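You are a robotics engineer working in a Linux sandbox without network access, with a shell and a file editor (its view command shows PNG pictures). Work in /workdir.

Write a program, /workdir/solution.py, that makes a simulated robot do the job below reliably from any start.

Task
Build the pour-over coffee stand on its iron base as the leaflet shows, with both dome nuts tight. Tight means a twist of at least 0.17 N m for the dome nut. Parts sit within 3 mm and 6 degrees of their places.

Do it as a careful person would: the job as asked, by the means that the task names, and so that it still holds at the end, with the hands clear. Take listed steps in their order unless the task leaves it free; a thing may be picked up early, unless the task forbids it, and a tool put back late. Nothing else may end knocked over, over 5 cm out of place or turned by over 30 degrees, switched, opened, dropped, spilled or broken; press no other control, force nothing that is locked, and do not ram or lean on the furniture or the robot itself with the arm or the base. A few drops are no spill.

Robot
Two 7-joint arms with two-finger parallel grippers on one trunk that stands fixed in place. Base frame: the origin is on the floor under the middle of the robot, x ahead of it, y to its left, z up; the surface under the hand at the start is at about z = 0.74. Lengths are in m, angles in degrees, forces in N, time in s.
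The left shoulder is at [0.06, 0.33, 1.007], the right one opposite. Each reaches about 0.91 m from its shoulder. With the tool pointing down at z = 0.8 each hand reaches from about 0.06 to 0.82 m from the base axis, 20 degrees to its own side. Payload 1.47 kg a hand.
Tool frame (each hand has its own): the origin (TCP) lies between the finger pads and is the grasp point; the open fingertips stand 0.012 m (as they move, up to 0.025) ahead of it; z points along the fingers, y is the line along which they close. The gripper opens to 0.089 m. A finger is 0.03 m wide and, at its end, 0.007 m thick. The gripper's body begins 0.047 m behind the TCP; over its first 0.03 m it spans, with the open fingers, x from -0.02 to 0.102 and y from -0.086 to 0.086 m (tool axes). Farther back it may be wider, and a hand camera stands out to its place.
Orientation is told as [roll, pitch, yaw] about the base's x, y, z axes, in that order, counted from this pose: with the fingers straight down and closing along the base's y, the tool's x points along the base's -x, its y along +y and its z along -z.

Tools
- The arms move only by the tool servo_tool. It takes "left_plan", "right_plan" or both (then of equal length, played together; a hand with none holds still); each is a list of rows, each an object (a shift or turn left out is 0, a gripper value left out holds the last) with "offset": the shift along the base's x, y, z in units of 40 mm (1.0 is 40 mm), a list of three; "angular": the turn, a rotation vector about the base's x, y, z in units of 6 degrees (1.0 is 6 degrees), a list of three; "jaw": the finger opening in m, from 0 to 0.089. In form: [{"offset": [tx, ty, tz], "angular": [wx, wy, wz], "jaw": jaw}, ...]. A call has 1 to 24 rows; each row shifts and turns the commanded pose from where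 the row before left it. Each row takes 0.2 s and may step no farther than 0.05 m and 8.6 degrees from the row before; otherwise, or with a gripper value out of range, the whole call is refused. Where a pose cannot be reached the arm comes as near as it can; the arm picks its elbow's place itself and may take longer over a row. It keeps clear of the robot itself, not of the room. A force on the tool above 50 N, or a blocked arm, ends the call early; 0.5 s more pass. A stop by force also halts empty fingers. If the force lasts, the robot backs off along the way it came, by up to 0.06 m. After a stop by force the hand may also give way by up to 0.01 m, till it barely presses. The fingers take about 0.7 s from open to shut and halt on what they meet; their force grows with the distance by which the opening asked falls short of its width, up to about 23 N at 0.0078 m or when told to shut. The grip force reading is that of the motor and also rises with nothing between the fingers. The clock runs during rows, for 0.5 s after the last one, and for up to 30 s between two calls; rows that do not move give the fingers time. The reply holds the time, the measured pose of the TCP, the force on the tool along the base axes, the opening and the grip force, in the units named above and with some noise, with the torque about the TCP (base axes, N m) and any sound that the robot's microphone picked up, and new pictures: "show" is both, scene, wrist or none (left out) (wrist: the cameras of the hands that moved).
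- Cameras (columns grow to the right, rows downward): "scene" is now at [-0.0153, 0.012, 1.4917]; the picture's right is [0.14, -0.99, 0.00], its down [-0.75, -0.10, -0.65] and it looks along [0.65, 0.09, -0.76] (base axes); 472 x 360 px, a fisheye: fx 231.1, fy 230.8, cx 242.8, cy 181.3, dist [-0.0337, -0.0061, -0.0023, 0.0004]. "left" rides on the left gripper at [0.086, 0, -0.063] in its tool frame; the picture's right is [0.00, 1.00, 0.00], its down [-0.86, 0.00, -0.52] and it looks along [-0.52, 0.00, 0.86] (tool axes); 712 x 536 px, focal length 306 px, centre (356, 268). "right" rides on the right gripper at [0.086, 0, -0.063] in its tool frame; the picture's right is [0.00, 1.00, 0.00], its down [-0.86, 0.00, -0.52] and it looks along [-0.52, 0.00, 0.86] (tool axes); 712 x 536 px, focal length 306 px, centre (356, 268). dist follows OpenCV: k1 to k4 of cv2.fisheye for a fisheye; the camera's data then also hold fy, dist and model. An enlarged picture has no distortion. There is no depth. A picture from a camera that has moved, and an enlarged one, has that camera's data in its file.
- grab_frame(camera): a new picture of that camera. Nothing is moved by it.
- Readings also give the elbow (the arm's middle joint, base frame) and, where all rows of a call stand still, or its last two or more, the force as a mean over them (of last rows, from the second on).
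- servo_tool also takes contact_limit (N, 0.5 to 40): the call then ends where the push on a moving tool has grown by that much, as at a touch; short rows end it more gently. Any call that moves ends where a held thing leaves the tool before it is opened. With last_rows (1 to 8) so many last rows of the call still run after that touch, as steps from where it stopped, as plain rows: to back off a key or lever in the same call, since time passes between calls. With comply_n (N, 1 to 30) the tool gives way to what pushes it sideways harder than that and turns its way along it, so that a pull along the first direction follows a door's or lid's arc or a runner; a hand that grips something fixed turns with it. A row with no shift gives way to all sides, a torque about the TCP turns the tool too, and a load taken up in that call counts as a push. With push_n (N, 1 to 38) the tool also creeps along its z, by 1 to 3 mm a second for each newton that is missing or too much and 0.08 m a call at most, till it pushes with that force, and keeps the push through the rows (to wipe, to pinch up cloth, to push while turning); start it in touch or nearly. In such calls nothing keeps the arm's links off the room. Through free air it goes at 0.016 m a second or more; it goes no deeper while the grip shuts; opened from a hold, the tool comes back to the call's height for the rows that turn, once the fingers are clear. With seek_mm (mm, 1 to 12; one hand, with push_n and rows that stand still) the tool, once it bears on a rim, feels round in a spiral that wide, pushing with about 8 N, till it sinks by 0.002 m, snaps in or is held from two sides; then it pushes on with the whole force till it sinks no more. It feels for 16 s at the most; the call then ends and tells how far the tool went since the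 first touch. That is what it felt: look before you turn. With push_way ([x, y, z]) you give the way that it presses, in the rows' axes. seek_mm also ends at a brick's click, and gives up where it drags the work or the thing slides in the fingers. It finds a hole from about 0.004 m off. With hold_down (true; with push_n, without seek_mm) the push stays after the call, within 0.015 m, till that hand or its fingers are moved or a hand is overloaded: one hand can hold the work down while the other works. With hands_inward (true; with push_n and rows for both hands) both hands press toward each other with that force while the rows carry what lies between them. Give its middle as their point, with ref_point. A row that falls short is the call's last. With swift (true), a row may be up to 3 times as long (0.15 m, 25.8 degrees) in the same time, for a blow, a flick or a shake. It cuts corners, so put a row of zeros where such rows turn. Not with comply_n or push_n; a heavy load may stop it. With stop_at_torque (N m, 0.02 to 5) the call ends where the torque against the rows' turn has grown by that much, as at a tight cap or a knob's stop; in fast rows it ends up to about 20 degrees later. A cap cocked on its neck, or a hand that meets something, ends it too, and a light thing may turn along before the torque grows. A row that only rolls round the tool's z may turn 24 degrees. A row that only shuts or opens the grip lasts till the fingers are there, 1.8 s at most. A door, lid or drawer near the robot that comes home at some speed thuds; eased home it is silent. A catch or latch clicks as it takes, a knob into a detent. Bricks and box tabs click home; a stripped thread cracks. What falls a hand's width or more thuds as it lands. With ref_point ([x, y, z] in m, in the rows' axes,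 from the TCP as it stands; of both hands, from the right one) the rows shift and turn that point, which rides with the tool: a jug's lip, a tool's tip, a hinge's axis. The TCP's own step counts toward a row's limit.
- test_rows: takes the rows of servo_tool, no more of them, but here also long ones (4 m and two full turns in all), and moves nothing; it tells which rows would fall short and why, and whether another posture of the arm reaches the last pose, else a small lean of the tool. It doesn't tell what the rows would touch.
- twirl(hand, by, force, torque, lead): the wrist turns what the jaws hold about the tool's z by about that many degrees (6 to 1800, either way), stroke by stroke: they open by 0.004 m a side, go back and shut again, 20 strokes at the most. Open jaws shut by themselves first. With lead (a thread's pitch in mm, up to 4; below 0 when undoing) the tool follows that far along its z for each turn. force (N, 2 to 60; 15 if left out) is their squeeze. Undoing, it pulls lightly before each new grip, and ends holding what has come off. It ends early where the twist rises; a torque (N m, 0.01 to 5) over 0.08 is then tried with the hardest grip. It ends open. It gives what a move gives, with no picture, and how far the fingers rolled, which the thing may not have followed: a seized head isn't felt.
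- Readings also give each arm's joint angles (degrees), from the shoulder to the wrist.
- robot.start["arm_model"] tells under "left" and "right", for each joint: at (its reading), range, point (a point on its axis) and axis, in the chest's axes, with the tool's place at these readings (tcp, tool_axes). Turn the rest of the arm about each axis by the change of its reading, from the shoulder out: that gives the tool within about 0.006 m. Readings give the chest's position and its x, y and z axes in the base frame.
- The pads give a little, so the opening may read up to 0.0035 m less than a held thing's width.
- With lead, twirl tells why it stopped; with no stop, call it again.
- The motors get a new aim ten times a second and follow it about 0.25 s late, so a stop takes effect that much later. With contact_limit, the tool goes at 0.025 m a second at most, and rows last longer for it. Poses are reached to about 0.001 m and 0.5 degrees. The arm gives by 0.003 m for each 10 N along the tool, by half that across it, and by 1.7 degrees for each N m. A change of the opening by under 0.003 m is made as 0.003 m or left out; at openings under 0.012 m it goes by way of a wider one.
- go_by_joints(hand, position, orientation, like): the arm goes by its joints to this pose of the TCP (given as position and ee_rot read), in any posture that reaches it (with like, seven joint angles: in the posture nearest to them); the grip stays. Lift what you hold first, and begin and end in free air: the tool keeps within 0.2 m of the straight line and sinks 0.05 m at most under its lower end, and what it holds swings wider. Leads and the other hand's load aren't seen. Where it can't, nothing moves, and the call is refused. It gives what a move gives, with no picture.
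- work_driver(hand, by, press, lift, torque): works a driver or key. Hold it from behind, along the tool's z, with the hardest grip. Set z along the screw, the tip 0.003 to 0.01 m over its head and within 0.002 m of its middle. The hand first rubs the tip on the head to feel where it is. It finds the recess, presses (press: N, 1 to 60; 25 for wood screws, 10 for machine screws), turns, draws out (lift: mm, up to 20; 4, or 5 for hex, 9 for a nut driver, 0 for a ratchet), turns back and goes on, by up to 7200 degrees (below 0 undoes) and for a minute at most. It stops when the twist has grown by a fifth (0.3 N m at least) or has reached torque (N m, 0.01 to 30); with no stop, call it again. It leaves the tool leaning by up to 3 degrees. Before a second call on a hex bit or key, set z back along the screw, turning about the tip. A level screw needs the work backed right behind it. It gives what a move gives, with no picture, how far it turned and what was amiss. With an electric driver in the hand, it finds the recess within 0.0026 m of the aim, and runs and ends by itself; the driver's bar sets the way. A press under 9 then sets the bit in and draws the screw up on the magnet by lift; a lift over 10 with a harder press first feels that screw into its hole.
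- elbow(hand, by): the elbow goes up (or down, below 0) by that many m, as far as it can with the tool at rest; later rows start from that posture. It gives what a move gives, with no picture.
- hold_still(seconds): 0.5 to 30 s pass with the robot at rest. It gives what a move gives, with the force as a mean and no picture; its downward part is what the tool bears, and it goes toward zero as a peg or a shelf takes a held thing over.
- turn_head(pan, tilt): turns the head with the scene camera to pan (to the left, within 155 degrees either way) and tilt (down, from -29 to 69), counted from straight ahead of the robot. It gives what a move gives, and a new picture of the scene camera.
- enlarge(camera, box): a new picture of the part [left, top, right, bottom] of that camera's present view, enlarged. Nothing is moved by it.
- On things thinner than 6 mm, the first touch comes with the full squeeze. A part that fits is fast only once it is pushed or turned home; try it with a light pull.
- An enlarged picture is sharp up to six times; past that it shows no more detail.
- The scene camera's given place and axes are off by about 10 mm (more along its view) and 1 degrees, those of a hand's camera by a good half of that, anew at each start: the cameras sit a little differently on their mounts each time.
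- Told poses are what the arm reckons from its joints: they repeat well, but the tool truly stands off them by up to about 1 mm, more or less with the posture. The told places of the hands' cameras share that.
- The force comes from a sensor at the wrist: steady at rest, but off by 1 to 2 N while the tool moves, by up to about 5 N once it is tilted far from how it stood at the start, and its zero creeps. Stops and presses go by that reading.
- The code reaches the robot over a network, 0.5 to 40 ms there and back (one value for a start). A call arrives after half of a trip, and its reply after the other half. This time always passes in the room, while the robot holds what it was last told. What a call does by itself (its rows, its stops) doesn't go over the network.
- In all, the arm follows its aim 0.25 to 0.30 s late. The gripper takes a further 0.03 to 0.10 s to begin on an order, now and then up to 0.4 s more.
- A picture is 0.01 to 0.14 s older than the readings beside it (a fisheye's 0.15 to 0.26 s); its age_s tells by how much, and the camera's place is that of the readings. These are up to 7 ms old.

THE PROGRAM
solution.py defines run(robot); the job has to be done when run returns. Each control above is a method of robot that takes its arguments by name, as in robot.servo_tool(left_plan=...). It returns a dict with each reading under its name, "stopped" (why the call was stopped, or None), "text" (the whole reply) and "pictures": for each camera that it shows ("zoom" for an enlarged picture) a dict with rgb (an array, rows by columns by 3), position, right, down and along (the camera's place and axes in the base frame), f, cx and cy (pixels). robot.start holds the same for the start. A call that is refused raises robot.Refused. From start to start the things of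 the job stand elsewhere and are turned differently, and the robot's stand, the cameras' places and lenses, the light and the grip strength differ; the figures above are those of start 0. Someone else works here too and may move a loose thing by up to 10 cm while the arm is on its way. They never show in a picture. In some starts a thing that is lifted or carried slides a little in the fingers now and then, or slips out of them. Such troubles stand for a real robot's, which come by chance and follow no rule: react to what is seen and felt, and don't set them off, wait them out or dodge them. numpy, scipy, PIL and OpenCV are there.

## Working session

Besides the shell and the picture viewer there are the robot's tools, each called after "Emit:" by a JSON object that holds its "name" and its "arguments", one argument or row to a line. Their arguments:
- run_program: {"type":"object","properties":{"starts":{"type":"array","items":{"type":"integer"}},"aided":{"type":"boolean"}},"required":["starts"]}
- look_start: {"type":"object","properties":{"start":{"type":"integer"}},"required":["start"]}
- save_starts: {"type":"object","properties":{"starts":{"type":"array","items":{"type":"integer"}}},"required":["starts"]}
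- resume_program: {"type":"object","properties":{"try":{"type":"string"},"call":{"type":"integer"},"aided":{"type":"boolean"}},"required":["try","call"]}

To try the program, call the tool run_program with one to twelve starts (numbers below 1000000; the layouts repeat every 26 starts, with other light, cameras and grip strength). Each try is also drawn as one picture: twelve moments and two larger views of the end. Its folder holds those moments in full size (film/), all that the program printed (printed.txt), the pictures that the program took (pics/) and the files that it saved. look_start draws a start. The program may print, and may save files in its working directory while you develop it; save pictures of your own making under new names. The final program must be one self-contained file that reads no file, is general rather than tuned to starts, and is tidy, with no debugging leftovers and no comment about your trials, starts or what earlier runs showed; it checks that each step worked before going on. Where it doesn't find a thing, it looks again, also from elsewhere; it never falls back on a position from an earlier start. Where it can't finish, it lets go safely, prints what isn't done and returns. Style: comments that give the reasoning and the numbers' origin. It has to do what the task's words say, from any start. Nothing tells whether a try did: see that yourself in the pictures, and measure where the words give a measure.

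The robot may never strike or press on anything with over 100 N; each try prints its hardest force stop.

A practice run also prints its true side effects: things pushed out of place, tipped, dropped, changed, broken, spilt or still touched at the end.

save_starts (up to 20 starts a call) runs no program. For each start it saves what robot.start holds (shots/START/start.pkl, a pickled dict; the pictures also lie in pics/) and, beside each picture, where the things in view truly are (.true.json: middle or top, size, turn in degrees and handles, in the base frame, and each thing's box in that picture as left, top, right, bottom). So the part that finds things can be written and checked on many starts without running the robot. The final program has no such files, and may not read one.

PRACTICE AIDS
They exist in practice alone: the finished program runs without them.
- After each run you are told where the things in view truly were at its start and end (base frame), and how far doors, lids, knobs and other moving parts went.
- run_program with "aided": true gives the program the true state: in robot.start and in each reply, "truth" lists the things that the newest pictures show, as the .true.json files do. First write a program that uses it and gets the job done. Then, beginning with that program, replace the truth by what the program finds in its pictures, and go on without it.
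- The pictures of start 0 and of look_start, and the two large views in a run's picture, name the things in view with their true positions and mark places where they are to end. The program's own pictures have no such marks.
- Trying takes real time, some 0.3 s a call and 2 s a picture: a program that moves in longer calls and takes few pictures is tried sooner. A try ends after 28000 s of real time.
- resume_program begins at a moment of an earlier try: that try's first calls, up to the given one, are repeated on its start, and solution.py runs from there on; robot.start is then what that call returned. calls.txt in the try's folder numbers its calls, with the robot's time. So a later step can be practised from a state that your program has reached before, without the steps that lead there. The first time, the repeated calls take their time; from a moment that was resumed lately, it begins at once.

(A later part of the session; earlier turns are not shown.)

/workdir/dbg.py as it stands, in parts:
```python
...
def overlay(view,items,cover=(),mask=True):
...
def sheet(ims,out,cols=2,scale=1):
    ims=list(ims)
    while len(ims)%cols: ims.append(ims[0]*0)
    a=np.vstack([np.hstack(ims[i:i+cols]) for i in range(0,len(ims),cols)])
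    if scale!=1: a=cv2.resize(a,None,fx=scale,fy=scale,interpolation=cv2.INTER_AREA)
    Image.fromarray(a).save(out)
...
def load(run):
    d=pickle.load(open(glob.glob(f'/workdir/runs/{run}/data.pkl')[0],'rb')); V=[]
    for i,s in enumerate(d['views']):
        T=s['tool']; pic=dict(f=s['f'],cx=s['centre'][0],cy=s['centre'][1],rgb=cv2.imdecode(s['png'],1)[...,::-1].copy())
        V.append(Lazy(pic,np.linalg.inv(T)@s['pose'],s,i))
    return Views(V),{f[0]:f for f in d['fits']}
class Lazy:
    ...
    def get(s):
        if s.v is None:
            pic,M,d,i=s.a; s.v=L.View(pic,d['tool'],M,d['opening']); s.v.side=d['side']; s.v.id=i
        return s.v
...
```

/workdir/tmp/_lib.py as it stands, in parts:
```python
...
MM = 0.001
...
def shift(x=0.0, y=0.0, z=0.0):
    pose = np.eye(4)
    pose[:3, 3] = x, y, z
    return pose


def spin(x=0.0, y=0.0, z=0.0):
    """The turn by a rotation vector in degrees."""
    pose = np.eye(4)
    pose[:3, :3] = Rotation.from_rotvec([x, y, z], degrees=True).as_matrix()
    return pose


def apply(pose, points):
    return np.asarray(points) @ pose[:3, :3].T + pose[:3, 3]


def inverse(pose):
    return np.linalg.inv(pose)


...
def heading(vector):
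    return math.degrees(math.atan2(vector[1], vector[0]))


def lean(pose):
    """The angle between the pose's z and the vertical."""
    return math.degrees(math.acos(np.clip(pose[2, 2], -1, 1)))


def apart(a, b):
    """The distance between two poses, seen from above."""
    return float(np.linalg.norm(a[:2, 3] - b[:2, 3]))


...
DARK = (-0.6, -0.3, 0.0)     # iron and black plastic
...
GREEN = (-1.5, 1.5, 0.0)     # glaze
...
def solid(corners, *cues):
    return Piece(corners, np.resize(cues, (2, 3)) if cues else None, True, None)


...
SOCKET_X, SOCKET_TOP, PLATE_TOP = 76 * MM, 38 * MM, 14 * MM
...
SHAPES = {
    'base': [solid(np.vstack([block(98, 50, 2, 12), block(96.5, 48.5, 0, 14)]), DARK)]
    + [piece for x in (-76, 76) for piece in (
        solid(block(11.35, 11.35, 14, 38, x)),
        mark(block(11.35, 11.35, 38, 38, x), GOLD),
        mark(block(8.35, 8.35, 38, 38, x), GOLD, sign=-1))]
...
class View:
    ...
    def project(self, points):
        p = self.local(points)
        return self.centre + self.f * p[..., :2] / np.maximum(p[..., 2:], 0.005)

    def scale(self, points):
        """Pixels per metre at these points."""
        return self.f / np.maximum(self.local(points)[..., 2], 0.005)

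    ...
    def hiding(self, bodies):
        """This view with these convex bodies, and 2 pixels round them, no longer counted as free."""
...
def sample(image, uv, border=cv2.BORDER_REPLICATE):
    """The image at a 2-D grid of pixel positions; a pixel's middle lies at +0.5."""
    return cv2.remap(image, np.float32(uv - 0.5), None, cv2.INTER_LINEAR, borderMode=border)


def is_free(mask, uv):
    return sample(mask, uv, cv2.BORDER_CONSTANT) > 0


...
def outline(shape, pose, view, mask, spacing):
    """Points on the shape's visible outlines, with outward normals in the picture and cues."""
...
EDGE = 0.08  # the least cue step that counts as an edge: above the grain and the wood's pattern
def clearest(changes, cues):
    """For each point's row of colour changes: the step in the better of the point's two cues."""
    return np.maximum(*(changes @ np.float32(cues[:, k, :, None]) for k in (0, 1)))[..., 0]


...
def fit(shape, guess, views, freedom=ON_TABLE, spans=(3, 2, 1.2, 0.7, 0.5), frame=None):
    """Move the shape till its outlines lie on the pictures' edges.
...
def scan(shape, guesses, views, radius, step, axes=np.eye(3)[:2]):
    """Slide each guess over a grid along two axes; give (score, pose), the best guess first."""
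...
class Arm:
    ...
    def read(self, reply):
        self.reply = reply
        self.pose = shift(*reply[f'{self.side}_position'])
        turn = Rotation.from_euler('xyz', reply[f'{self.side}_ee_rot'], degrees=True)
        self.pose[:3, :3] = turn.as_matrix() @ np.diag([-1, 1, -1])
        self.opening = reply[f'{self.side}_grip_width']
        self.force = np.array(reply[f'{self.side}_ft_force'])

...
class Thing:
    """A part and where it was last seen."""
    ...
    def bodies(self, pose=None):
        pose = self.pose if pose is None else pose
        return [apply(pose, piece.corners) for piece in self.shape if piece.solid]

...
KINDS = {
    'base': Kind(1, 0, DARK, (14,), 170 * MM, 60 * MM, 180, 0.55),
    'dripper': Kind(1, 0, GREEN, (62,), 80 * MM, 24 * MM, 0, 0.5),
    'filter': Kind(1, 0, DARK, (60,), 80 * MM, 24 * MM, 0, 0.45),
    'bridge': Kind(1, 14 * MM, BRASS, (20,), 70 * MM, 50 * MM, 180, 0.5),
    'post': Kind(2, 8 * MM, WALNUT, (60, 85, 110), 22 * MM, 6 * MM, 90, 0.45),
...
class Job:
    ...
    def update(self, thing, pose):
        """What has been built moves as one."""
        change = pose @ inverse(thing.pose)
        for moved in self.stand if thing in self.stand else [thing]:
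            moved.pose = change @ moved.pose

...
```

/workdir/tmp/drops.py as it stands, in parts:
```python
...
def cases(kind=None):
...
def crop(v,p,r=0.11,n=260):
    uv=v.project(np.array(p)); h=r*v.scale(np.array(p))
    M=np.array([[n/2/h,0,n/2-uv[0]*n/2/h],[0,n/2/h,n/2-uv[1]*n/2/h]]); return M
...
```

View /workdir/tmp/a.png

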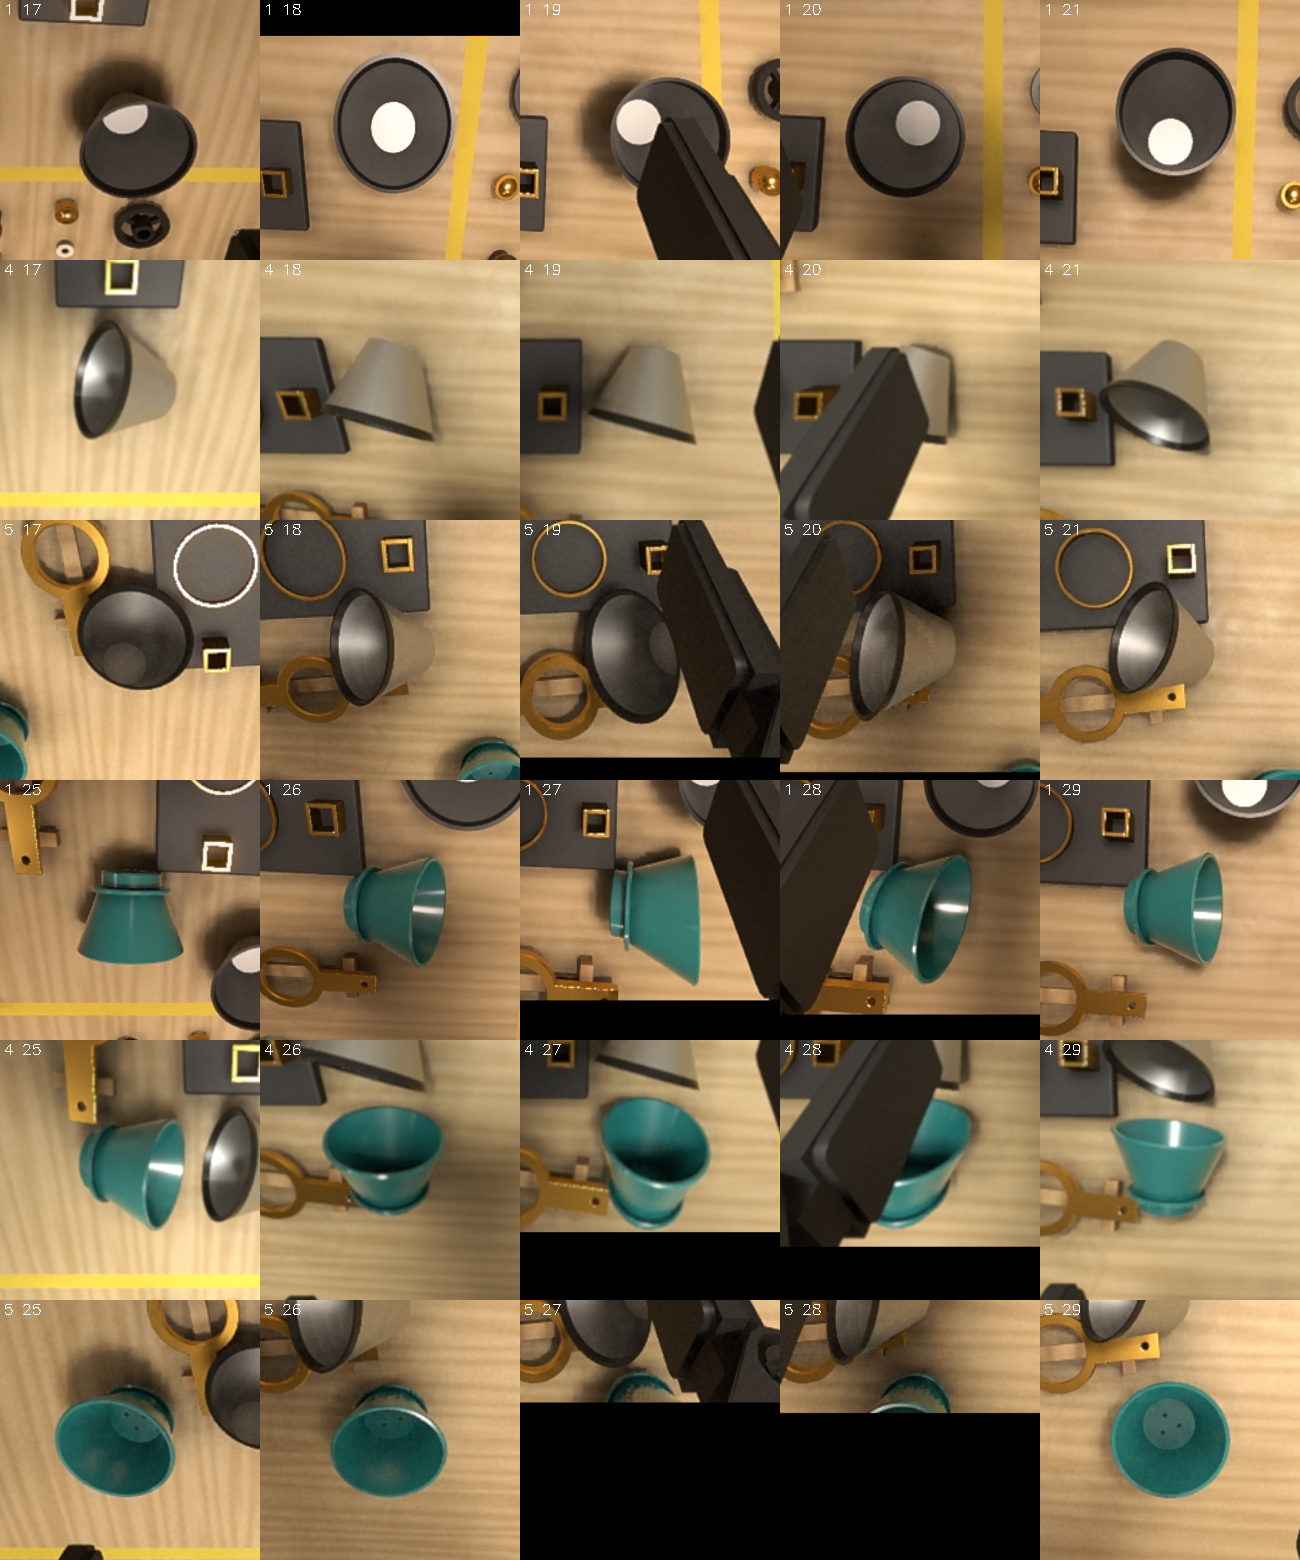

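```bash
cd /workdir && cat > tmp/s1.py <<'E'
import sys,time; sys.path.insert(0,'/workdir'); sys.path.insert(0,'/workdir/tmp')
from drops import *
import itertools
globals().update({k:v for k,v in vars(L).items() if not k.startswith('__')})
GREY=(-1.5,0,1.5)
TOPPLED={'dripper':[solid(p.corners,GREEN) for p in SHAPES['dripper'] if p.solid],
 'filter':[solid(SHAPES['filter'][0].corners,GREY,DARK),SHAPES['filter'][1]]}
def shape_of(kind,pose): return TOPPLED.get(kind,SHAPES[kind]) if lean(pose)>45 else SHAPES[kind]
LYING={'post':90,'beaker':90,'dripper':76,'filter':69}
def corners(kind): return np.vstack([p.corners for p in SHAPES[kind] if p.solid])
def resting(kind,slant,yaw):
    c=corners(kind); pose=spin(z=yaw)@spin(y=slant)@shift(z=-c[:,2].max()/2)
    return shift(z=-apply(pose,c)[:,2].min())@pose
def watching(views,point,n=5):
    near=[v for v in views if is_free(v.free,v.project(point[None,None]))]
    return sorted(near,key=lambda v:np.linalg.norm(v.pose[:2,3]-point[:2]))[:n]
def search(kind,views,table,area):
    rough=[]; T=0.12; step=3*MM if kind=='nut' else 6*MM
    groups=[[resting(kind,0,yaw) for yaw in (range(0,KINDS[kind].period,10) or [0])]]
    if kind in LYING: groups.append([resting(kind,LYING[kind],yaw) for yaw in range(0,360,10)])
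    for x,y in itertools.product(np.arange(area[0]+T/2,area[1]+T/2,T),np.arange(area[2]+T/2,area[3]+T/2,T)):
        near=watching(views,np.array([x,y,table]))
        if len(near)<2: continue
        for poses in groups:
            guesses=[shift(x,y,table+z)@p for z in (0,PLATE_TOP+6*MM) for p in poses]
            rough+=scan(shape_of(kind,poses[0]),guesses,near,T/2,step)[:3]
    rough.sort(key=lambda p:-p[0]); out=[]; mid=shift(z=corners(kind)[:,2].max()/2)
    for sc,pose in rough[:8]:
        shape=shape_of(kind,pose); m=pose@mid; near=watching(views,m[:3,3])
        if not near: continue
        at=shift(*m[:3,3])
        vs=[shift(z=z*MM)@m@spin(x=a,y=b)@inverse(mid) for z in (-10,0,10) for a in (-10,0,10) for b in (-10,0,10)]
        sc2,p2=scan(shape,vs,near,12*MM,3*MM)[0]
        f=fit(shape,p2,near,(20,20,20,15,15,15),spans=(5,4,3,2,1.2,0.7,0.5),frame=shift(*(p2@mid)[:3,3]))
        out.append((f,sc,sc2))
    return sorted(out,key=lambda o:-o[0].support)
if __name__=='__main__':
  ims=[]
  for run,s,t in cases(sys.argv[1]):
    V,_=dbg.load(run); kind=s['kind']; things=[Thing(k,np.array(p)) for k,p in s['things'][:s['np']]]
    views=[V[i].hiding([b for th in things if th.kind==kind for b in th.bodies()]) for i in s['ids']]
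    table=s['arms'][s['arm']]['table']; t0=time.time(); a=s['area']
    res=search(kind,views,table,(0.3,a[1],a[2]-0.08,a[3]+0.08))
    print(run,kind,'%.0fs'%(time.time()-t0),t['centre'])
    for f,sc,sc2 in res[:5]:
        m=(f.pose@shift(z=corners(kind)[:,2].max()/2))[:3,3]
        print('    %.2f %.2f sup %.2f n %d err %s lean %.0f az %.0f'%(sc,sc2,f.support,f.count,np.round((m-t['centre'])*1e3).astype(int),lean(f.pose),heading(f.pose[:3,2])))
    f=res[0][0]; v=watching(views,np.array(t['centre']))
    for v in v[:1]: ims.append(cv2.warpAffine(dbg.overlay(v,[(shape_of(kind,f.pose),f.pose)]),crop(v,t['centre'],0.09),(260,260)))
  dbg.sheet(ims,f'/workdir/tmp/s_{sys.argv[1]}.png',6)
E
(python3 tmp/s1.py post > tmp/o1.txt 2>&1 & python3 tmp/s1.py filter > tmp/o2.txt 2>&1;  python3 tmp/s1.py dripper >> tmp/o2.txt 2>&1; wait); cat tmp/o1.txt tmp/o2.txt
```

```text
018_start1 post 9s [0.773, 0.118, 0.78]
    0.73 0.73 sup 0.84 n 285 err [-289  295  -13] lean 94 az -174
    0.73 0.72 sup 0.81 n 278 err [-300  293  -13] lean 91 az -171
    0.77 0.73 sup 0.81 n 293 err [-281  296  -13] lean 90 az 10
    0.76 0.72 sup 0.81 n 293 err [-281  296  -13] lean 90 az 10
    0.72 0.52 sup 0.57 n 417 err [ -4   8 -25] lean 91 az -13
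018_start1 post 7s [0.715, -0.031, 0.76]
    0.81 0.72 sup 0.73 n 391 err [-122 -205  -17] lean 86 az 179
    0.79 0.69 sup 0.71 n 407 err [-109 -205  -15] lean 91 az -1
    0.80 0.68 sup 0.66 n 267 err [-294 -204  -12] lean 91 az 180
    0.77 0.68 sup 0.65 n 272 err [-207 -208  -30] lean 89 az 180
    0.77 0.65 sup 0.64 n 287 err [-185 -204  -11] lean 89 az -0
018_start4 post 9s [0.787, 0.109, 0.78]
    0.80 0.75 sup 0.78 n 265 err [-302  352  -11] lean 90 az -169
    0.78 0.75 sup 0.78 n 265 err [-302  352  -11] lean 90 az -169
    0.76 0.73 sup 0.77 n 270 err [-297  354  -11] lean 91 az 11
    0.73 0.73 sup 0.77 n 270 err [-297  354  -11] lean 91 az 11
    0.73 0.69 sup 0.75 n 248 err [-318  352  -14] lean 94 az -174
018_start5 post 7s [0.684, -0.011, 0.762]
    0.75 0.61 sup 0.87 n 216 err [-199  325    5] lean 93 az -172
    0.75 0.61 sup 0.87 n 216 err [-199  325    5] lean 93 az -172
    0.73 0.63 sup 0.69 n 139 err [-221  358  -25] lean 89 az -169
    0.69 0.62 sup 0.56 n 210 err [-198  327    4] lean 98 az -179
    0.70 0.60 sup 0.50 n 325 err [-133  -72  -23] lean 103 az -179
018_start5 post 7s [0.644, 0.034, 0.762]
    0.75 0.61 sup 0.85 n 218 err [-159  279    6] lean 94 az -172
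    0.74 0.61 sup 0.85 n 218 err [-159  279    6] lean 94 az -172
    0.73 0.62 sup 0.70 n 130 err [-195  310  -24] lean 88 az -168
    0.69 0.60 sup 0.62 n 194 err [-173  311  -23] lean 97 az -177
    0.71 0.60 sup 0.54 n 345 err [ -93 -115  -20] lean 96 az 178
018_start6 post 9s [0.749, -0.042, 0.748]
    0.76 0.68 sup 0.82 n 262 err [-264  405   21] lean 91 az -171
    0.77 0.58 sup 0.77 n 266 err [-258  406   21] lean 90 az 10
    0.79 0.76 sup 0.59 n 64 err [-212 -229   10] lean 82 az 171
    0.78 0.59 sup 0.58 n 121 err [-232 -231    8] lean 99 az -170
    0.77 0.61 sup 0.43 n 143 err [ 90 -71  55] lean 9 az 144
018_start6 post 7s [0.793, 0.004, 0.78]
    0.78 0.63 sup 0.71 n 382 err [-180 -291  -47] lean 88 az 179
    0.75 0.61 sup 0.71 n 249 err [-282 -284  -27] lean 89 az 179
    0.76 0.61 sup 0.70 n 360 err [-216 -291  -46] lean 90 az 0
    0.77 0.60 sup 0.68 n 217 err [-505 -291  -47] lean 88 az 179
    0.74 0.57 sup 0.67 n 331 err [-249 -291  -46] lean 90 az 0
018_start8 post 7s [0.672, 0.15, 0.748]
    0.80 0.77 sup 0.84 n 262 err [-187  264   20] lean 90 az -170
    0.75 0.67 sup 0.75 n 271 err [-176  265   20] lean 91 az 11
    0.74 0.49 sup 0.45 n 208 err [ 100 -356   28] lean 91 az -1
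    0.75 0.54 sup 0.44 n 143 err [ 161 -254   64] lean 11 az 132
    0.76 0.44 sup 0.43 n 233 err [  73 -357   27] lean 92 az -178
018_start8 post 7s [0.677, 0.081, 0.766]
    0.81 0.78 sup 0.81 n 264 err [-192  333    2] lean 90 az -170
    0.75 0.66 sup 0.75 n 277 err [-174  337    1] lean 91 az 11
    0.74 0.54 sup 0.47 n 152 err [ 152 -166   64] lean 9 az 134
    0.74 0.45 sup 0.43 n 232 err [  67 -287   10] lean 90 az -180
    0.77 0.42 sup 0.42 n 201 err [  21 -305   -9] lean 105 az -15
018_start11 post 8s [0.817, -0.072, 0.803]
    0.76 0.54 sup 0.69 n 486 err [-168 -260  -56] lean 91 az -180
    0.81 0.56 sup 0.65 n 509 err [-144 -262  -62] lean 82 az 176
    0.72 0.63 sup 0.60 n 292 err [ 26 -99 -40] lean 90 az -89
    0.74 0.74 sup 0.59 n 51 err [-395 -259  -54] lean 77 az 178
    0.81 0.58 sup 0.57 n 272 err [  -5 -261  -54] lean 89 az 0
018_start11 post 8s [0.733, 0.006, 0.806]
    0.86 0.77 sup 0.88 n 447 err [0 0 0] lean 0 az -160
    0.89 0.77 sup 0.88 n 447 err [0 0 0] lean 0 az -163
    0.87 0.74 sup 0.88 n 446 err [0 0 0] lean 0 az -164
    0.78 0.60 sup 0.63 n 202 err [-279  330  -59] lean 88 az -170
    0.78 0.54 sup 0.51 n 218 err [-265  327  -56] lean 82 az -160
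018_start1 filter 8s [0.695, -0.165, 0.772]
    0.86 0.74 sup 0.53 n 617 err [-193   -6    8] lean 51 az 7
    0.87 0.77 sup 0.53 n 608 err [-188  -18    7] lean 57 az 53
    0.74 0.78 sup 0.53 n 608 err [-188  -18    7] lean 57 az 53
    0.75 0.74 sup 0.53 n 611 err [-190  -15    7] lean 55 az 46
    0.87 0.76 sup 0.52 n 607 err [-188  -19    4] lean 55 az 54
018_start4 filter 7s [0.662, -0.056, 0.771]
    0.69 0.65 sup 0.86 n 810 err [ 0  1 -1] lean 70 az 165
    0.69 0.66 sup 0.86 n 810 err [ 0  1 -1] lean 70 az 165
    0.90 0.83 sup 0.56 n 623 err [-193  -49    9] lean 56 az -5
    0.88 0.82 sup 0.55 n 623 err [-193  -49   10] lean 57 az -5
    0.71 0.63 sup 0.54 n 560 err [-208  -82  -11] lean 64 az 45
018_start5 filter 9s [0.594, -0.131, 0.776]
    0.82 0.75 sup 0.62 n 496 err [-162 -118  -12] lean 49 az 44
    0.82 0.73 sup 0.60 n 508 err [-155  -99   14] lean 67 az 11
    0.72 0.76 sup 0.59 n 494 err [-162 -118  -11] lean 49 az 44
    0.71 0.76 sup 0.58 n 496 err [-162 -117  -11] lean 48 az 42
    0.83 0.74 sup 0.57 n 496 err [-161 -108    1] lean 60 az 22
018_start6 filter 8s [0.704, -0.225, 0.771]
    0.70 0.63 sup 0.84 n 881 err [-1  0 -1] lean 69 az -63
    0.79 0.72 sup 0.52 n 728 err [-140   20   12] lean 56 az 40
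    0.80 0.71 sup 0.49 n 728 err [-140   20   12] lean 57 az 40
    0.66 0.49 sup 0.48 n 878 err [ -4 -12  -8] lean 71 az 61
    0.80 0.69 sup 0.43 n 733 err [-136   21   20] lean 58 az 56
018_start8 filter 7s [0.726, -0.058, 0.771]
    0.83 0.75 sup 0.58 n 636 err [-333  -46   12] lean 61 az 28
    0.84 0.79 sup 0.57 n 627 err [-340  -43    4] lean 58 az 19
    0.84 0.74 sup 0.54 n 617 err [-340  -35   10] lean 67 az -11
    0.69 0.63 sup 0.45 n 576 err [-311  -33   10] lean 82 az -166
    0.83 0.17 sup 0.17 n 178 err [-157  238   20] lean 12 az -5
018_start11 filter 9s [0.743, -0.137, 0.771]
    0.82 0.76 sup 0.71 n 543 err [-225 -178  -10] lean 51 az 72
    0.81 0.75 sup 0.60 n 554 err [-223 -176   -1] lean 53 az 72
    0.80 0.76 sup 0.58 n 576 err [-230 -161    7] lean 55 az 42
    0.83 0.73 sup 0.57 n 570 err [-230 -160    8] lean 55 az 39
    0.82 0.69 sup 0.53 n 573 err [-229 -151   18] lean 59 az 28
018_start1 dripper 7s [0.581, -0.103, 0.777]
    0.86 0.83 sup 0.84 n 492 err [ 0 -3 -2] lean 77 az -92
    0.84 0.83 sup 0.84 n 493 err [ 0 -3 -2] lean 77 az -92
    0.76 0.83 sup 0.84 n 495 err [ 0 -3 -2] lean 77 az -93
    0.56 0.52 sup 0.49 n 1183 err [117 -64  -3] lean 5 az -158
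    0.36 0.43 sup 0.41 n 1148 err [112 -62  -1] lean 9 az -44
018_start4 dripper 6s [0.554, -0.051, 0.777]
    0.89 0.94 sup 0.87 n 329 err [ 0  0 -2] lean 77 az -9
    0.93 0.94 sup 0.86 n 326 err [ 0  0 -2] lean 78 az -9
    0.85 0.95 sup 0.85 n 330 err [ 0  0 -3] lean 77 az -9
    0.45 0.39 sup 0.39 n 309 err [-18 -19 -15] lean 60 az 27
    0.44 0.40 sup 0.39 n 310 err [-18 -19 -15] lean 60 az 27
018_start5 dripper 8s [0.483, -0.153, 0.773]
    0.95 0.95 sup 0.96 n 661 err [0 0 0] lean 0 az 11
    0.74 0.79 sup 0.96 n 660 err [0 0 0] lean 0 az -7
    0.87 0.82 sup 0.67 n 294 err [-16  -8   8] lean 59 az 31
    0.68 0.80 sup 0.67 n 294 err [-16  -8   8] lean 59 az 31
    0.68 0.74 sup 0.64 n 289 err [-16  -9   7] lean 61 az 34
018_start6 dripper 7s [0.512, -0.137, 0.777]
    0.79 0.89 sup 0.89 n 297 err [-2  0 -2] lean 76 az -152
    0.78 0.88 sup 0.89 n 297 err [-2  0 -2] lean 76 az -152
    0.85 0.89 sup 0.87 n 299 err [-2  0 -2] lean 76 az -152
    0.48 0.54 sup 0.41 n 313 err [-2 12 26] lean 83 az -37
    0.49 0.49 sup 0.39 n 345 err [-8  9 12] lean 89 az -40
018_start8 dripper 8s [0.449, -0.092, 0.777]
    0.96 0.88 sup 0.91 n 197 err [-3 -3 -4] lean 75 az -119
    0.93 0.88 sup 0.90 n 197 err [-3 -3 -4] lean 75 az -120
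    0.90 0.87 sup 0.88 n 196 err [-3 -3 -4] lean 75 az -119
    0.56 0.48 sup 0.44 n 399 err [6 8 8] lean 12 az -43
    0.49 0.42 sup 0.33 n 459 err [1 2 1] lean 11 az -97
018_start11 dripper 8s [0.55, -0.302, 0.777]
    0.84 0.79 sup 0.91 n 356 err [ 1 -1 -2] lean 76 az -62
    0.63 0.82 sup 0.90 n 297 err [ 1 -1 -2] lean 76 az -61
    0.80 0.79 sup 0.89 n 359 err [ 1 -1 -2] lean 76 az -62
    0.82 0.83 sup 0.88 n 297 err [ 1 -1 -2] lean 76 az -61
    0.56 0.63 sup 0.83 n 296 err [ 0 -2 -2] lean 76 az -62
```

```bash
cd /workdir && python3 - <<'E'
s=open('tmp/s1.py').read()
s=s.replace("TOPPLED={","RED=(1.5,-1.9,0.4)\nTOPPLED={'post':[solid(SHAPES['post'][0].corners,RED),*SHAPES['post'][1:]],")
s=s.replace("if th.kind==kind for b","if th.kind!='base' for b")
s=s.replace("res[:5]","[r for i,r in enumerate(res) if all(apart(r[0].pose,q[0].pose)>0.005 for q in res[:i])][:3]")
open('tmp/s1.py','w').write(s)
E
(python3 tmp/s1.py post > tmp/o1.txt 2>&1 & python3 tmp/s1.py filter > tmp/o2.txt 2>&1;  python3 tmp/s1.py beaker >> tmp/o2.txt 2>&1; wait; python3 tmp/s1.py bridge >> tmp/o1.txt 2>&1 & python3 tmp/s1.py nut >> tmp/o2.txt 2>&1; wait); cat tmp/o1.txt tmp/o2.txt
```

```text
018_start1 post 8s [0.773, 0.118, 0.78]
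    0.62 0.66 sup 0.83 n 287 err [-288  296  -14] lean 94 az -174
    0.66 0.64 sup 0.81 n 290 err [-282  297  -14] lean 91 az 11
    0.67 0.63 sup 0.80 n 243 err [-314  291  -14] lean 90 az -170
018_start1 post 5s [0.715, -0.031, 0.76]
    0.56 0.55 sup 0.93 n 325 err [ 59 146  18] lean 90 az -13
    0.76 0.59 sup 0.53 n 148 err [130 144  56] lean 9 az -76
    0.55 0.42 sup 0.35 n 281 err [127 -82  59] lean 13 az 84
018_start4 post 8s [0.787, 0.109, 0.78]
    0.64 0.65 sup 0.83 n 264 err [-301  354  -12] lean 93 az -173
    0.63 0.60 sup 0.77 n 268 err [-297  354  -12] lean 91 az 11
    0.77 0.79 sup 0.62 n 69 err [-219 -328   40] lean 1 az 18
018_start5 post 6s [0.684, -0.011, 0.762]
    0.74 0.56 sup 0.77 n 216 err [-200  335   14] lean 90 az -170
    0.69 0.58 sup 0.72 n 138 err [-223  357  -24] lean 89 az -169
    0.68 0.47 sup 0.66 n 249 err [-181  338   14] lean 89 az 10
018_start5 post 7s [0.644, 0.034, 0.762]
    0.75 0.54 sup 0.78 n 218 err [-160  289   15] lean 90 az -170
    0.68 0.56 sup 0.70 n 138 err [-184  313  -25] lean 89 az -169
    0.68 0.45 sup 0.67 n 249 err [-141  293   15] lean 90 az 10
018_start6 post 8s [0.749, -0.042, 0.748]
    0.79 0.51 sup 0.79 n 224 err [-289  401   21] lean 91 az -170
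    0.73 0.52 sup 0.65 n 91 err [ 81 528  68] lean 17 az -131
    0.76 0.63 sup 0.48 n 143 err [ 92 -71  54] lean 11 az 125
018_start6 post 6s [0.793, 0.004, 0.78]
    0.58 0.49 sup 0.51 n 149 err [ 51 103  42] lean 10 az -112
    0.58 0.47 sup 0.48 n 174 err [ 54 104  28] lean 2 az -137
    0.57 0.49 sup 0.46 n 153 err [ 55 108  29] lean 12 az -106
018_start8 post 6s [0.672, 0.15, 0.748]
    0.67 0.68 sup 0.82 n 262 err [-187  264   19] lean 90 az -170
    0.62 0.56 sup 0.77 n 280 err [-166  267   20] lean 91 az 10
    0.75 0.54 sup 0.44 n 143 err [ 161 -254   64] lean 11 az 132
018_start8 post 6s [0.677, 0.081, 0.766]
    0.64 0.68 sup 0.83 n 264 err [-192  333    1] lean 90 az -170
    0.64 0.55 sup 0.77 n 277 err [-174  336    2] lean 91 az 11
    0.70 0.58 sup 0.51 n 153 err [ 156 -186   42] lean 13 az 121
018_start11 post 7s [0.817, -0.072, 0.803]
    0.57 0.62 sup 0.60 n 86 err [-94 364  30] lean 12 az -85
    0.56 0.60 sup 0.54 n 61 err [-344  383  -37] lean 90 az -170
    0.57 0.41 sup 0.33 n 386 err [-147   91   -3] lean 12 az -41
018_start11 post 8s [0.733, 0.006, 0.806]
    0.86 0.77 sup 0.88 n 447 err [0 0 0] lean 0 az -160
    0.77 0.52 sup 0.78 n 240 err [-249  316  -28] lean 89 az -170
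    0.74 0.48 sup 0.69 n 225 err [-254  316  -29] lean 82 az 5
018_start1 bridge 3s [0.59, 0.022, 0.754]
    0.86 0.81 sup 0.92 n 623 err [ 1 -2 -1] lean 17 az 167
    0.54 0.37 sup 0.59 n 328 err [-174 -261  -18] lean 37 az -91
    0.59 0.43 sup 0.35 n 588 err [  72 -262  -29] lean 13 az 80
018_start4 bridge 3s [0.58, 0.063, 0.753]
    0.82 0.90 sup 0.98 n 564 err [-1  0 -1] lean 17 az 178
    0.65 0.72 sup 0.62 n 521 err [71 38  8] lean 9 az 82
    0.54 0.50 sup 0.43 n 270 err [-10 110  10] lean 16 az -17
018_start5 bridge 4s [0.531, -0.049, 0.758]
    0.70 0.68 sup 0.95 n 443 err [0 0 0] lean 0 az 68
    0.61 0.55 sup 0.59 n 672 err [133 -18   1] lean 11 az -83
018_start6 bridge 4s [0.583, -0.01, 0.751]
    0.57 0.83 sup 0.97 n 606 err [-1 -1  0] lean 13 az -176
    0.55 0.35 sup 0.64 n 446 err [  -1 -275  -11] lean 43 az -89
    0.55 0.36 sup 0.60 n 183 err [-160 -278  -20] lean 41 az -85
018_start8 bridge 4s [0.62, 0.041, 0.764]
    0.83 0.84 sup 0.95 n 653 err [ 0  0 -1] lean 9 az 160
    0.55 0.49 sup 0.44 n 281 err [-156  375    7] lean 14 az 57
    0.55 0.43 sup 0.30 n 117 err [ -28 -295  -22] lean 14 az -115
018_start11 bridge 4s [0.584, -0.057, 0.752]
    0.64 0.67 sup 0.96 n 628 err [-1  0  0] lean 15 az 179
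    0.56 0.57 sup 0.59 n 723 err [72  5  6] lean 4 az -112
    0.55 0.45 sup 0.43 n 270 err [-125  396   -4] lean 20 az 101
018_start1 filter 6s [0.695, -0.165, 0.772]
    0.60 0.52 sup 0.45 n 549 err [156  63  -9] lean 71 az 0
    0.61 0.48 sup 0.43 n 565 err [156  86  -8] lean 71 az 0
    0.58 0.52 sup 0.42 n 963 err [-11  -5  27] lean 56 az 90
018_start4 filter 6s [0.662, -0.056, 0.771]
    0.69 0.65 sup 0.86 n 810 err [ 0  1 -1] lean 70 az 165
    0.64 0.51 sup 0.43 n 600 err [187  44  -9] lean 71 az 0
    0.65 0.53 sup 0.36 n 647 err [184  72  -2] lean 68 az -2
018_start5 filter 7s [0.594, -0.131, 0.776]
    0.55 0.55 sup 0.56 n 171 err [ 97 440  26] lean 80 az 0
    0.54 0.44 sup 0.42 n 169 err [ 87 435  21] lean 58 az 18
    0.60 0.53 sup 0.39 n 501 err [ 241 -118   -4] lean 68 az 0
018_start6 filter 7s [0.704, -0.225, 0.771]
    0.70 0.63 sup 0.84 n 881 err [-1  0 -1] lean 69 az -63
    0.66 0.49 sup 0.48 n 878 err [ -4 -12  -8] lean 71 az 61
    0.63 0.51 sup 0.46 n 502 err [150 154 -12] lean 71 az -0
018_start8 filter 6s [0.726, -0.058, 0.771]
    0.63 0.58 sup 0.78 n 980 err [-1  0 -1] lean 69 az 68
    0.62 0.52 sup 0.37 n 554 err [117 -49  -1] lean 68 az -2
    0.64 0.49 sup 0.37 n 594 err [115   9   1] lean 66 az -1
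018_start11 filter 7s [0.743, -0.137, 0.771]
    0.72 0.63 sup 0.91 n 849 err [ 1  0 -1] lean 70 az 44
    0.64 0.72 sup 0.52 n 52 err [-245  396   10] lean 13 az 84
    0.63 0.55 sup 0.48 n 490 err [109 -67  -5] lean 69 az -0
018_start1 beaker 9s [0.382, 0.06, 0.77]
    0.64 0.55 sup 0.52 n 1021 err [ 200 -173    3] lean 13 az 44
    0.64 0.53 sup 0.47 n 911 err [ 199 -163    0] lean 103 az 109
    0.64 0.50 sup 0.46 n 998 err [ 218 -177   -4] lean 103 az -0
018_start4 beaker 11s [0.716, 0.126, 0.782]
    0.70 0.61 sup 0.66 n 964 err [ 0  0 -1] lean 95 az -42
    0.69 0.51 sup 0.45 n 1091 err [-10  10  -7] lean 2 az -152
    0.68 0.52 sup 0.42 n 611 err [-408  -29   -9] lean 79 az -19
018_start5 beaker 10s [0.613, 0.068, 0.786]
    0.67 0.53 sup 0.54 n 477 err [-144 -250  -30] lean 77 az 70
    0.71 0.53 sup 0.45 n 470 err [-148 -241  -28] lean 103 az -131
    0.73 0.47 sup 0.41 n 485 err [-124 -227   -5] lean 87 az -52
018_start6 beaker 8s [0.377, 0.1, 0.77]
    0.69 0.56 sup 0.51 n 637 err [ 133 -253    8] lean 15 az 45
    0.63 0.51 sup 0.49 n 557 err [ 141 -246   -1] lean 105 az 51
    0.77 0.43 sup 0.37 n 149 err [ 88 170  18] lean 92 az 3
018_start8 beaker 9s [0.675, 0.325, 0.77]
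    0.63 0.56 sup 0.67 n 1115 err [ 0  0 -1] lean 89 az 75
    0.71 0.61 sup 0.60 n 284 err [-239 -404   29] lean 90 az 130
    0.64 0.59 sup 0.53 n 496 err [-223 -414   25] lean 13 az 33
018_start11 beaker 10s [0.643, 0.158, 0.77]
    0.78 0.75 sup 0.73 n 806 err [-1  1 -1] lean 87 az 118
    0.62 0.49 sup 0.56 n 201 err [ 215 -377  -22] lean 90 az 91
    0.60 0.45 sup 0.39 n 371 err [ 199 -345    3] lean 100 az -59
018_start1 nut 1s [0.615, 0.21, 0.75]
    0.99 1.00 sup 0.97 n 111 err [0 0 0] lean 6 az 15
    0.70 0.78 sup 0.77 n 142 err [101 220   3] lean 3 az -144
    0.75 0.81 sup 0.74 n 155 err [  41 -115   22] lean 16 az -127
018_start1 nut 1s [0.57, 0.077, 0.75]
    0.99 1.00 sup 0.94 n 111 err [ 45 132   1] lean 7 az -36
    0.80 0.79 sup 0.84 n 134 err [-2  0 -1] lean 11 az 128
    0.58 0.74 sup 0.78 n 115 err [146 351   5] lean 4 az -130
018_start4 nut 1s [0.539, 0.208, 0.75]
    1.00 1.00 sup 1.00 n 96 err [ 0 -1  0] lean 4 az -45
    0.65 0.91 sup 0.82 n 49 err [ 107 -436    1] lean 2 az 6
    0.61 0.80 sup 0.73 n 101 err [177 271   5] lean 5 az -150
018_start4 nut 1s [0.583, 0.281, 0.75]
    1.00 0.99 sup 0.99 n 93 err [-44 -74   1] lean 2 az -39
    1.00 1.00 sup 0.96 n 103 err [ 0 -1  1] lean 10 az -58
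    0.63 0.91 sup 0.86 n 50 err [  63 -509    2] lean 0 az 75
018_start5 nut 1s [0.501, 0.126, 0.75]
    1.00 1.00 sup 1.00 n 54 err [ 2 -1  2] lean 13 az -56
    0.95 1.00 sup 0.91 n 102 err [ 144 -504    1] lean 3 az 21
    0.62 0.93 sup 0.75 n 28 err [218 192  18] lean 1 az -55
018_start5 nut 1s [0.488, -0.029, 0.75]
    1.00 1.00 sup 1.00 n 55 err [ 14 154   1] lean 13 az -58
    0.98 0.99 sup 1.00 n 75 err [0 1 1] lean 5 az -139
    0.95 1.00 sup 0.92 n 98 err [ 157 -349    1] lean 2 az 57
018_start6 nut 1s [0.555, 0.125, 0.75]
    0.96 0.94 sup 0.94 n 98 err [0 1 2] lean 3 az 103
    0.63 0.75 sup 0.72 n 134 err [160 257   4] lean 6 az 97
    0.67 0.75 sup 0.72 n 123 err [ 99 -53  19] lean 13 az -133
018_start6 nut 1s [0.778, 0.153, 0.75]
    0.94 0.95 sup 0.89 n 94 err [-224  -27    1] lean 7 az 133
    0.92 0.93 sup 0.88 n 108 err [-1  1  0] lean 5 az 180
    0.72 0.78 sup 0.73 n 122 err [-124  -80   20] lean 11 az -116
018_start8 nut 1s [0.602, 0.159, 0.75]
    0.99 1.00 sup 0.95 n 140 err [1 0 1] lean 8 az -6
    0.75 1.00 sup 0.94 n 33 err [  42 -439   -4] lean 15 az 55
    0.91 1.00 sup 0.93 n 28 err [  44 -433    5] lean 8 az 7
018_start8 nut 1s [0.399, 0.182, 0.75]
    1.00 1.00 sup 1.00 n 46 err [ 1 -1  2] lean 12 az -56
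    1.00 0.97 sup 0.95 n 131 err [ 246 -459    3] lean 13 az 78
    0.92 0.96 sup 0.95 n 91 err [202 -21   0] lean 9 az 120
018_start11 nut 1s [0.505, 0.087, 0.75]
    1.00 1.00 sup 1.00 n 71 err [0 1 0] lean 4 az 155
    0.63 0.88 sup 0.93 n 112 err [ 142 -464    1] lean 13 az 64
    0.61 0.88 sup 0.88 n 25 err [214 238  11] lean 0 az -66
```

```bash
cd /workdir && python3 - <<'E'
s=open('tmp/s1.py').read()
s=s.replace("def search(kind,views,table,area):",'''def edge_scores(shape, guesses, views, grid, step):
    totals = np.zeros((len(guesses), 2, len(grid)))
    for view in views:
        gap = max(1.0, step * view.scale(guesses[0][:3, 3]))
        if gap > 40:
            continue
        image = np.log(cv2.GaussianBlur(view.colour, (0, 0), 0.4 * gap))
        everywhere = np.ones_like(view.free)
        for total, guess in zip(totals, guesses):
            points, normals, cues = outline(shape, guess, view, everywhere, 3 * gap)
            if len(points):
                uv = view.project(points[:, None] + grid)
                out = gap * normals[:, None]
                edge = clearest(sample(image, uv - out) - sample(image, uv + out), cues)
                free = is_free(view.free, uv)
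                total += (np.clip(edge / (5 * EDGE), -1, 1) * free).sum(0), 0.8 * free.sum(0) + 0.2 * len(uv)
    return totals[:, 0] / (totals[:, 1] + 1e-9)
def scan2(shape, guesses, views, before, radius, step):
    line = np.arange(-radius, radius + step / 2, step)
    grid = np.array(list(itertools.product(line, line))) @ np.eye(3)[:2]
    scores=edge_scores(shape,guesses,views,grid,step)-np.maximum(edge_scores(shape,guesses,before,grid,step),0)
    best = [(s.max(), shift(*grid[s.argmax()]) @ guess) for s, guess in zip(scores, guesses)]
    return sorted(best, key=lambda pair: -pair[0])
def search(kind,views,table,area,old):''')
s=s.replace("rough+=scan(shape_of(kind,poses[0]),guesses,near,T/2,step)[:3]","rough+=scan2(shape_of(kind,poses[0]),guesses,near,watching(old,np.array([x,y,table])),T/2,step)[:3]")
s=s.replace("a[3]+0.08))","a[3]+0.08),V[2:7] if s['arm']==0 else V[9:14])")
s=s.replace("out.append((f,sc,sc2))","out.append((f,sc,fit(shape,f.pose,watching(old,m[:3,3]),(1,1,1,1,1,1),spans=(1.2,0.7,0.5)).support))")
s=s.replace("key=lambda o:-o[0].support","key=lambda o:o[2]/2-o[0].support")
s=s.replace("    views=[V[i]","    gone=[np.array(u['centre']) for r2,s2,u in cases(kind) if r2==run and s2['ids'][0]<s['ids'][0]]\n    views=[V[i]")
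open('tmp/s1.py','w').write(s)
E
(python3 tmp/s1.py post > tmp/o1.txt 2>&1 & python3 tmp/s1.py filter > tmp/o2.txt 2>&1;  python3 tmp/s1.py beaker >> tmp/o2.txt 2>&1; wait); cat tmp/o1.txt tmp/o2.txt
```

```text
018_start1 post 15s [0.773, 0.118, 0.78]
    0.46 0.04 sup 0.81 n 435 err [0 0 0] lean 90 az -13
    0.39 0.25 sup 0.51 n 51 err [ -98 -298   36] lean 15 az 11
    0.39 0.01 sup 0.38 n 312 err [-177  -12   12] lean 9 az 9
018_start1 post 11s [0.715, -0.031, 0.76]
    0.49 0.00 sup 0.91 n 536 err [ 1 -2 -1] lean 79 az 178
    0.56 0.06 sup 0.93 n 325 err [ 59 146  18] lean 90 az -13
    0.44 0.06 sup 0.81 n 339 err [ 40 151  18] lean 90 az 167
018_start4 post 17s [0.787, 0.109, 0.78]
    0.45 0.02 sup 0.89 n 339 err [0 0 0] lean 104 az -39
    0.40 0.09 sup 0.42 n 278 err [-205    0    9] lean 14 az -57
    0.40 0.05 sup 0.37 n 475 err [-141 -126   19] lean 15 az -71
018_start5 post 13s [0.684, -0.011, 0.762]
    0.45 0.07 sup 0.47 n 207 err [-154 -104   37] lean 9 az 32
    0.46 0.07 sup 0.45 n 207 err [-173 -112   34] lean 15 az 18
    0.49 0.00 sup 0.38 n 203 err [-166 -146   62] lean 15 az -47
018_start5 post 13s [0.644, 0.034, 0.762]
    0.48 0.02 sup 0.82 n 465 err [ 0  0 -1] lean 79 az -125
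    0.47 0.00 sup 0.64 n 455 err [11 16 -5] lean 102 az 56
    0.48 0.00 sup 0.41 n 198 err [-126 -189   58] lean 11 az 1
018_start6 post 15s [0.749, -0.042, 0.748]
    0.49 0.01 sup 0.30 n 180 err [-265  -78   44] lean 12 az 93
    0.51 0.79 sup 0.66 n 94 err [-269 -251    6] lean 82 az 10
    0.49 0.05 sup 0.29 n 191 err [-259  -74   43] lean 14 az 134
018_start6 post 12s [0.793, 0.004, 0.78]
    0.48 0.01 sup 0.77 n 549 err [-50 -48 -33] lean 90 az -72
    0.43 0.01 sup 0.61 n 556 err [-56 -29 -32] lean 90 az 108
    0.45 0.02 sup 0.30 n 227 err [ -8 139  22] lean 9 az -33
018_start8 post 13s [0.672, 0.15, 0.748]
    0.52 0.00 sup 0.87 n 545 err [ 0  0 -1] lean 90 az -169
    0.47 0.00 sup 0.70 n 555 err [20  3  0] lean 90 az 11
    0.43 0.05 sup 0.39 n 280 err [-53 -68  58] lean 1 az 96
018_start8 post 13s [0.677, 0.081, 0.766]
    0.44 0.00 sup 0.89 n 544 err [ -5  69 -19] lean 90 az -169
    0.46 0.00 sup 0.70 n 554 err [ 15  72 -19] lean 90 az 11
    0.43 0.02 sup 0.42 n 284 err [-61   2  50] lean 9 az 115
018_start11 post 14s [0.817, -0.072, 0.803]
    0.44 0.00 sup 0.62 n 47 err [-335  383  -34] lean 80 az -10
    0.43 0.00 sup 0.49 n 57 err [-352  381  -34] lean 100 az 170
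    0.45 0.05 sup 0.34 n 99 err [-185  251   12] lean 21 az -8
018_start11 post 15s [0.733, 0.006, 0.806]
    0.83 0.08 sup 0.88 n 447 err [0 0 0] lean 0 az -163
    0.56 0.13 sup 0.31 n 281 err [  49 -132    6] lean 10 az -155
018_start1 filter 12s [0.695, -0.165, 0.772]
    0.37 0.09 sup 0.85 n 1244 err [ 1 -3  0] lean 0 az 98
    0.36 0.00 sup 0.35 n 55 err [-250  404   19] lean 14 az 49
    0.29 0.12 sup 0.40 n 983 err [-3 -2 -5] lean 62 az 93
018_start4 filter 11s [0.662, -0.056, 0.771]
    0.47 0.05 sup 0.86 n 810 err [ 0  1 -1] lean 70 az 165
018_start5 filter 14s [0.594, -0.131, 0.776]
    0.32 0.11 sup 0.34 n 712 err [14  9 -4] lean 71 az -88
    0.32 0.12 sup 0.31 n 442 err [-10  21  -5] lean 59 az -156
018_start6 filter 13s [0.704, -0.225, 0.771]
    0.35 0.18 sup 0.84 n 881 err [-1  0 -1] lean 69 az -63
    0.30 0.17 sup 0.48 n 878 err [ -4 -12  -8] lean 71 az 61
    0.38 0.23 sup 0.34 n 220 err [-278  508    7] lean 74 az 14
018_start8 filter 12s [0.726, -0.058, 0.771]
    0.63 0.04 sup 0.78 n 980 err [-1  0 -1] lean 69 az 68
    0.33 0.00 sup 0.32 n 37 err [-244  298   22] lean 14 az 55
018_start11 filter 14s [0.743, -0.137, 0.771]
    0.70 0.03 sup 0.91 n 849 err [ 1  0 -1] lean 70 az 44
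    0.32 0.28 sup 0.47 n 206 err [-75 450   4] lean 69 az 32
    0.32 0.10 sup 0.35 n 640 err [40 35 15] lean 82 az -154
018_start1 beaker 15s [0.382, 0.06, 0.77]
    0.36 0.17 sup 0.67 n 185 err [ 1  1 -1] lean 82 az 153
    0.45 0.07 sup 0.52 n 1021 err [ 200 -173    3] lean 13 az 44
    0.49 0.08 sup 0.47 n 911 err [ 199 -163    0] lean 103 az 109
018_start4 beaker 21s [0.716, 0.126, 0.782]
    0.57 0.06 sup 0.44 n 612 err [-407  -29   -9] lean 79 az -20
    0.48 0.05 sup 0.44 n 657 err [-373  -16   -8] lean 15 az -44
    0.52 0.06 sup 0.44 n 656 err [-389  -28   18] lean 76 az 9
018_start5 beaker 18s [0.613, 0.068, 0.786]
    0.65 0.18 sup 0.41 n 485 err [-124 -227   -5] lean 87 az -52
    0.51 0.32 sup 0.41 n 539 err [-146 -228    8] lean 11 az 71
    0.53 0.12 sup 0.26 n 522 err [ -65 -236  -12] lean 100 az -85
018_start6 beaker 16s [0.377, 0.1, 0.77]
    0.43 0.09 sup 0.57 n 133 err [-15  19 -11] lean 78 az -59
    0.49 0.13 sup 0.51 n 637 err [ 133 -253    8] lean 15 az 45
    0.43 0.10 sup 0.47 n 547 err [ 125 -237  -12] lean 90 az 121
018_start8 beaker 18s [0.675, 0.325, 0.77]
    0.40 0.11 sup 0.67 n 1115 err [ 0  0 -1] lean 89 az 75
    0.44 0.20 sup 0.53 n 496 err [-223 -414   25] lean 13 az 33
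    0.48 0.23 sup 0.51 n 474 err [-225 -415   14] lean 17 az 43
018_start11 beaker 19s [0.643, 0.158, 0.77]
    0.67 0.07 sup 0.73 n 806 err [-1  1 -1] lean 87 az 118
    0.42 0.07 sup 0.46 n 802 err [-21  37   1] lean 90 az -62
```

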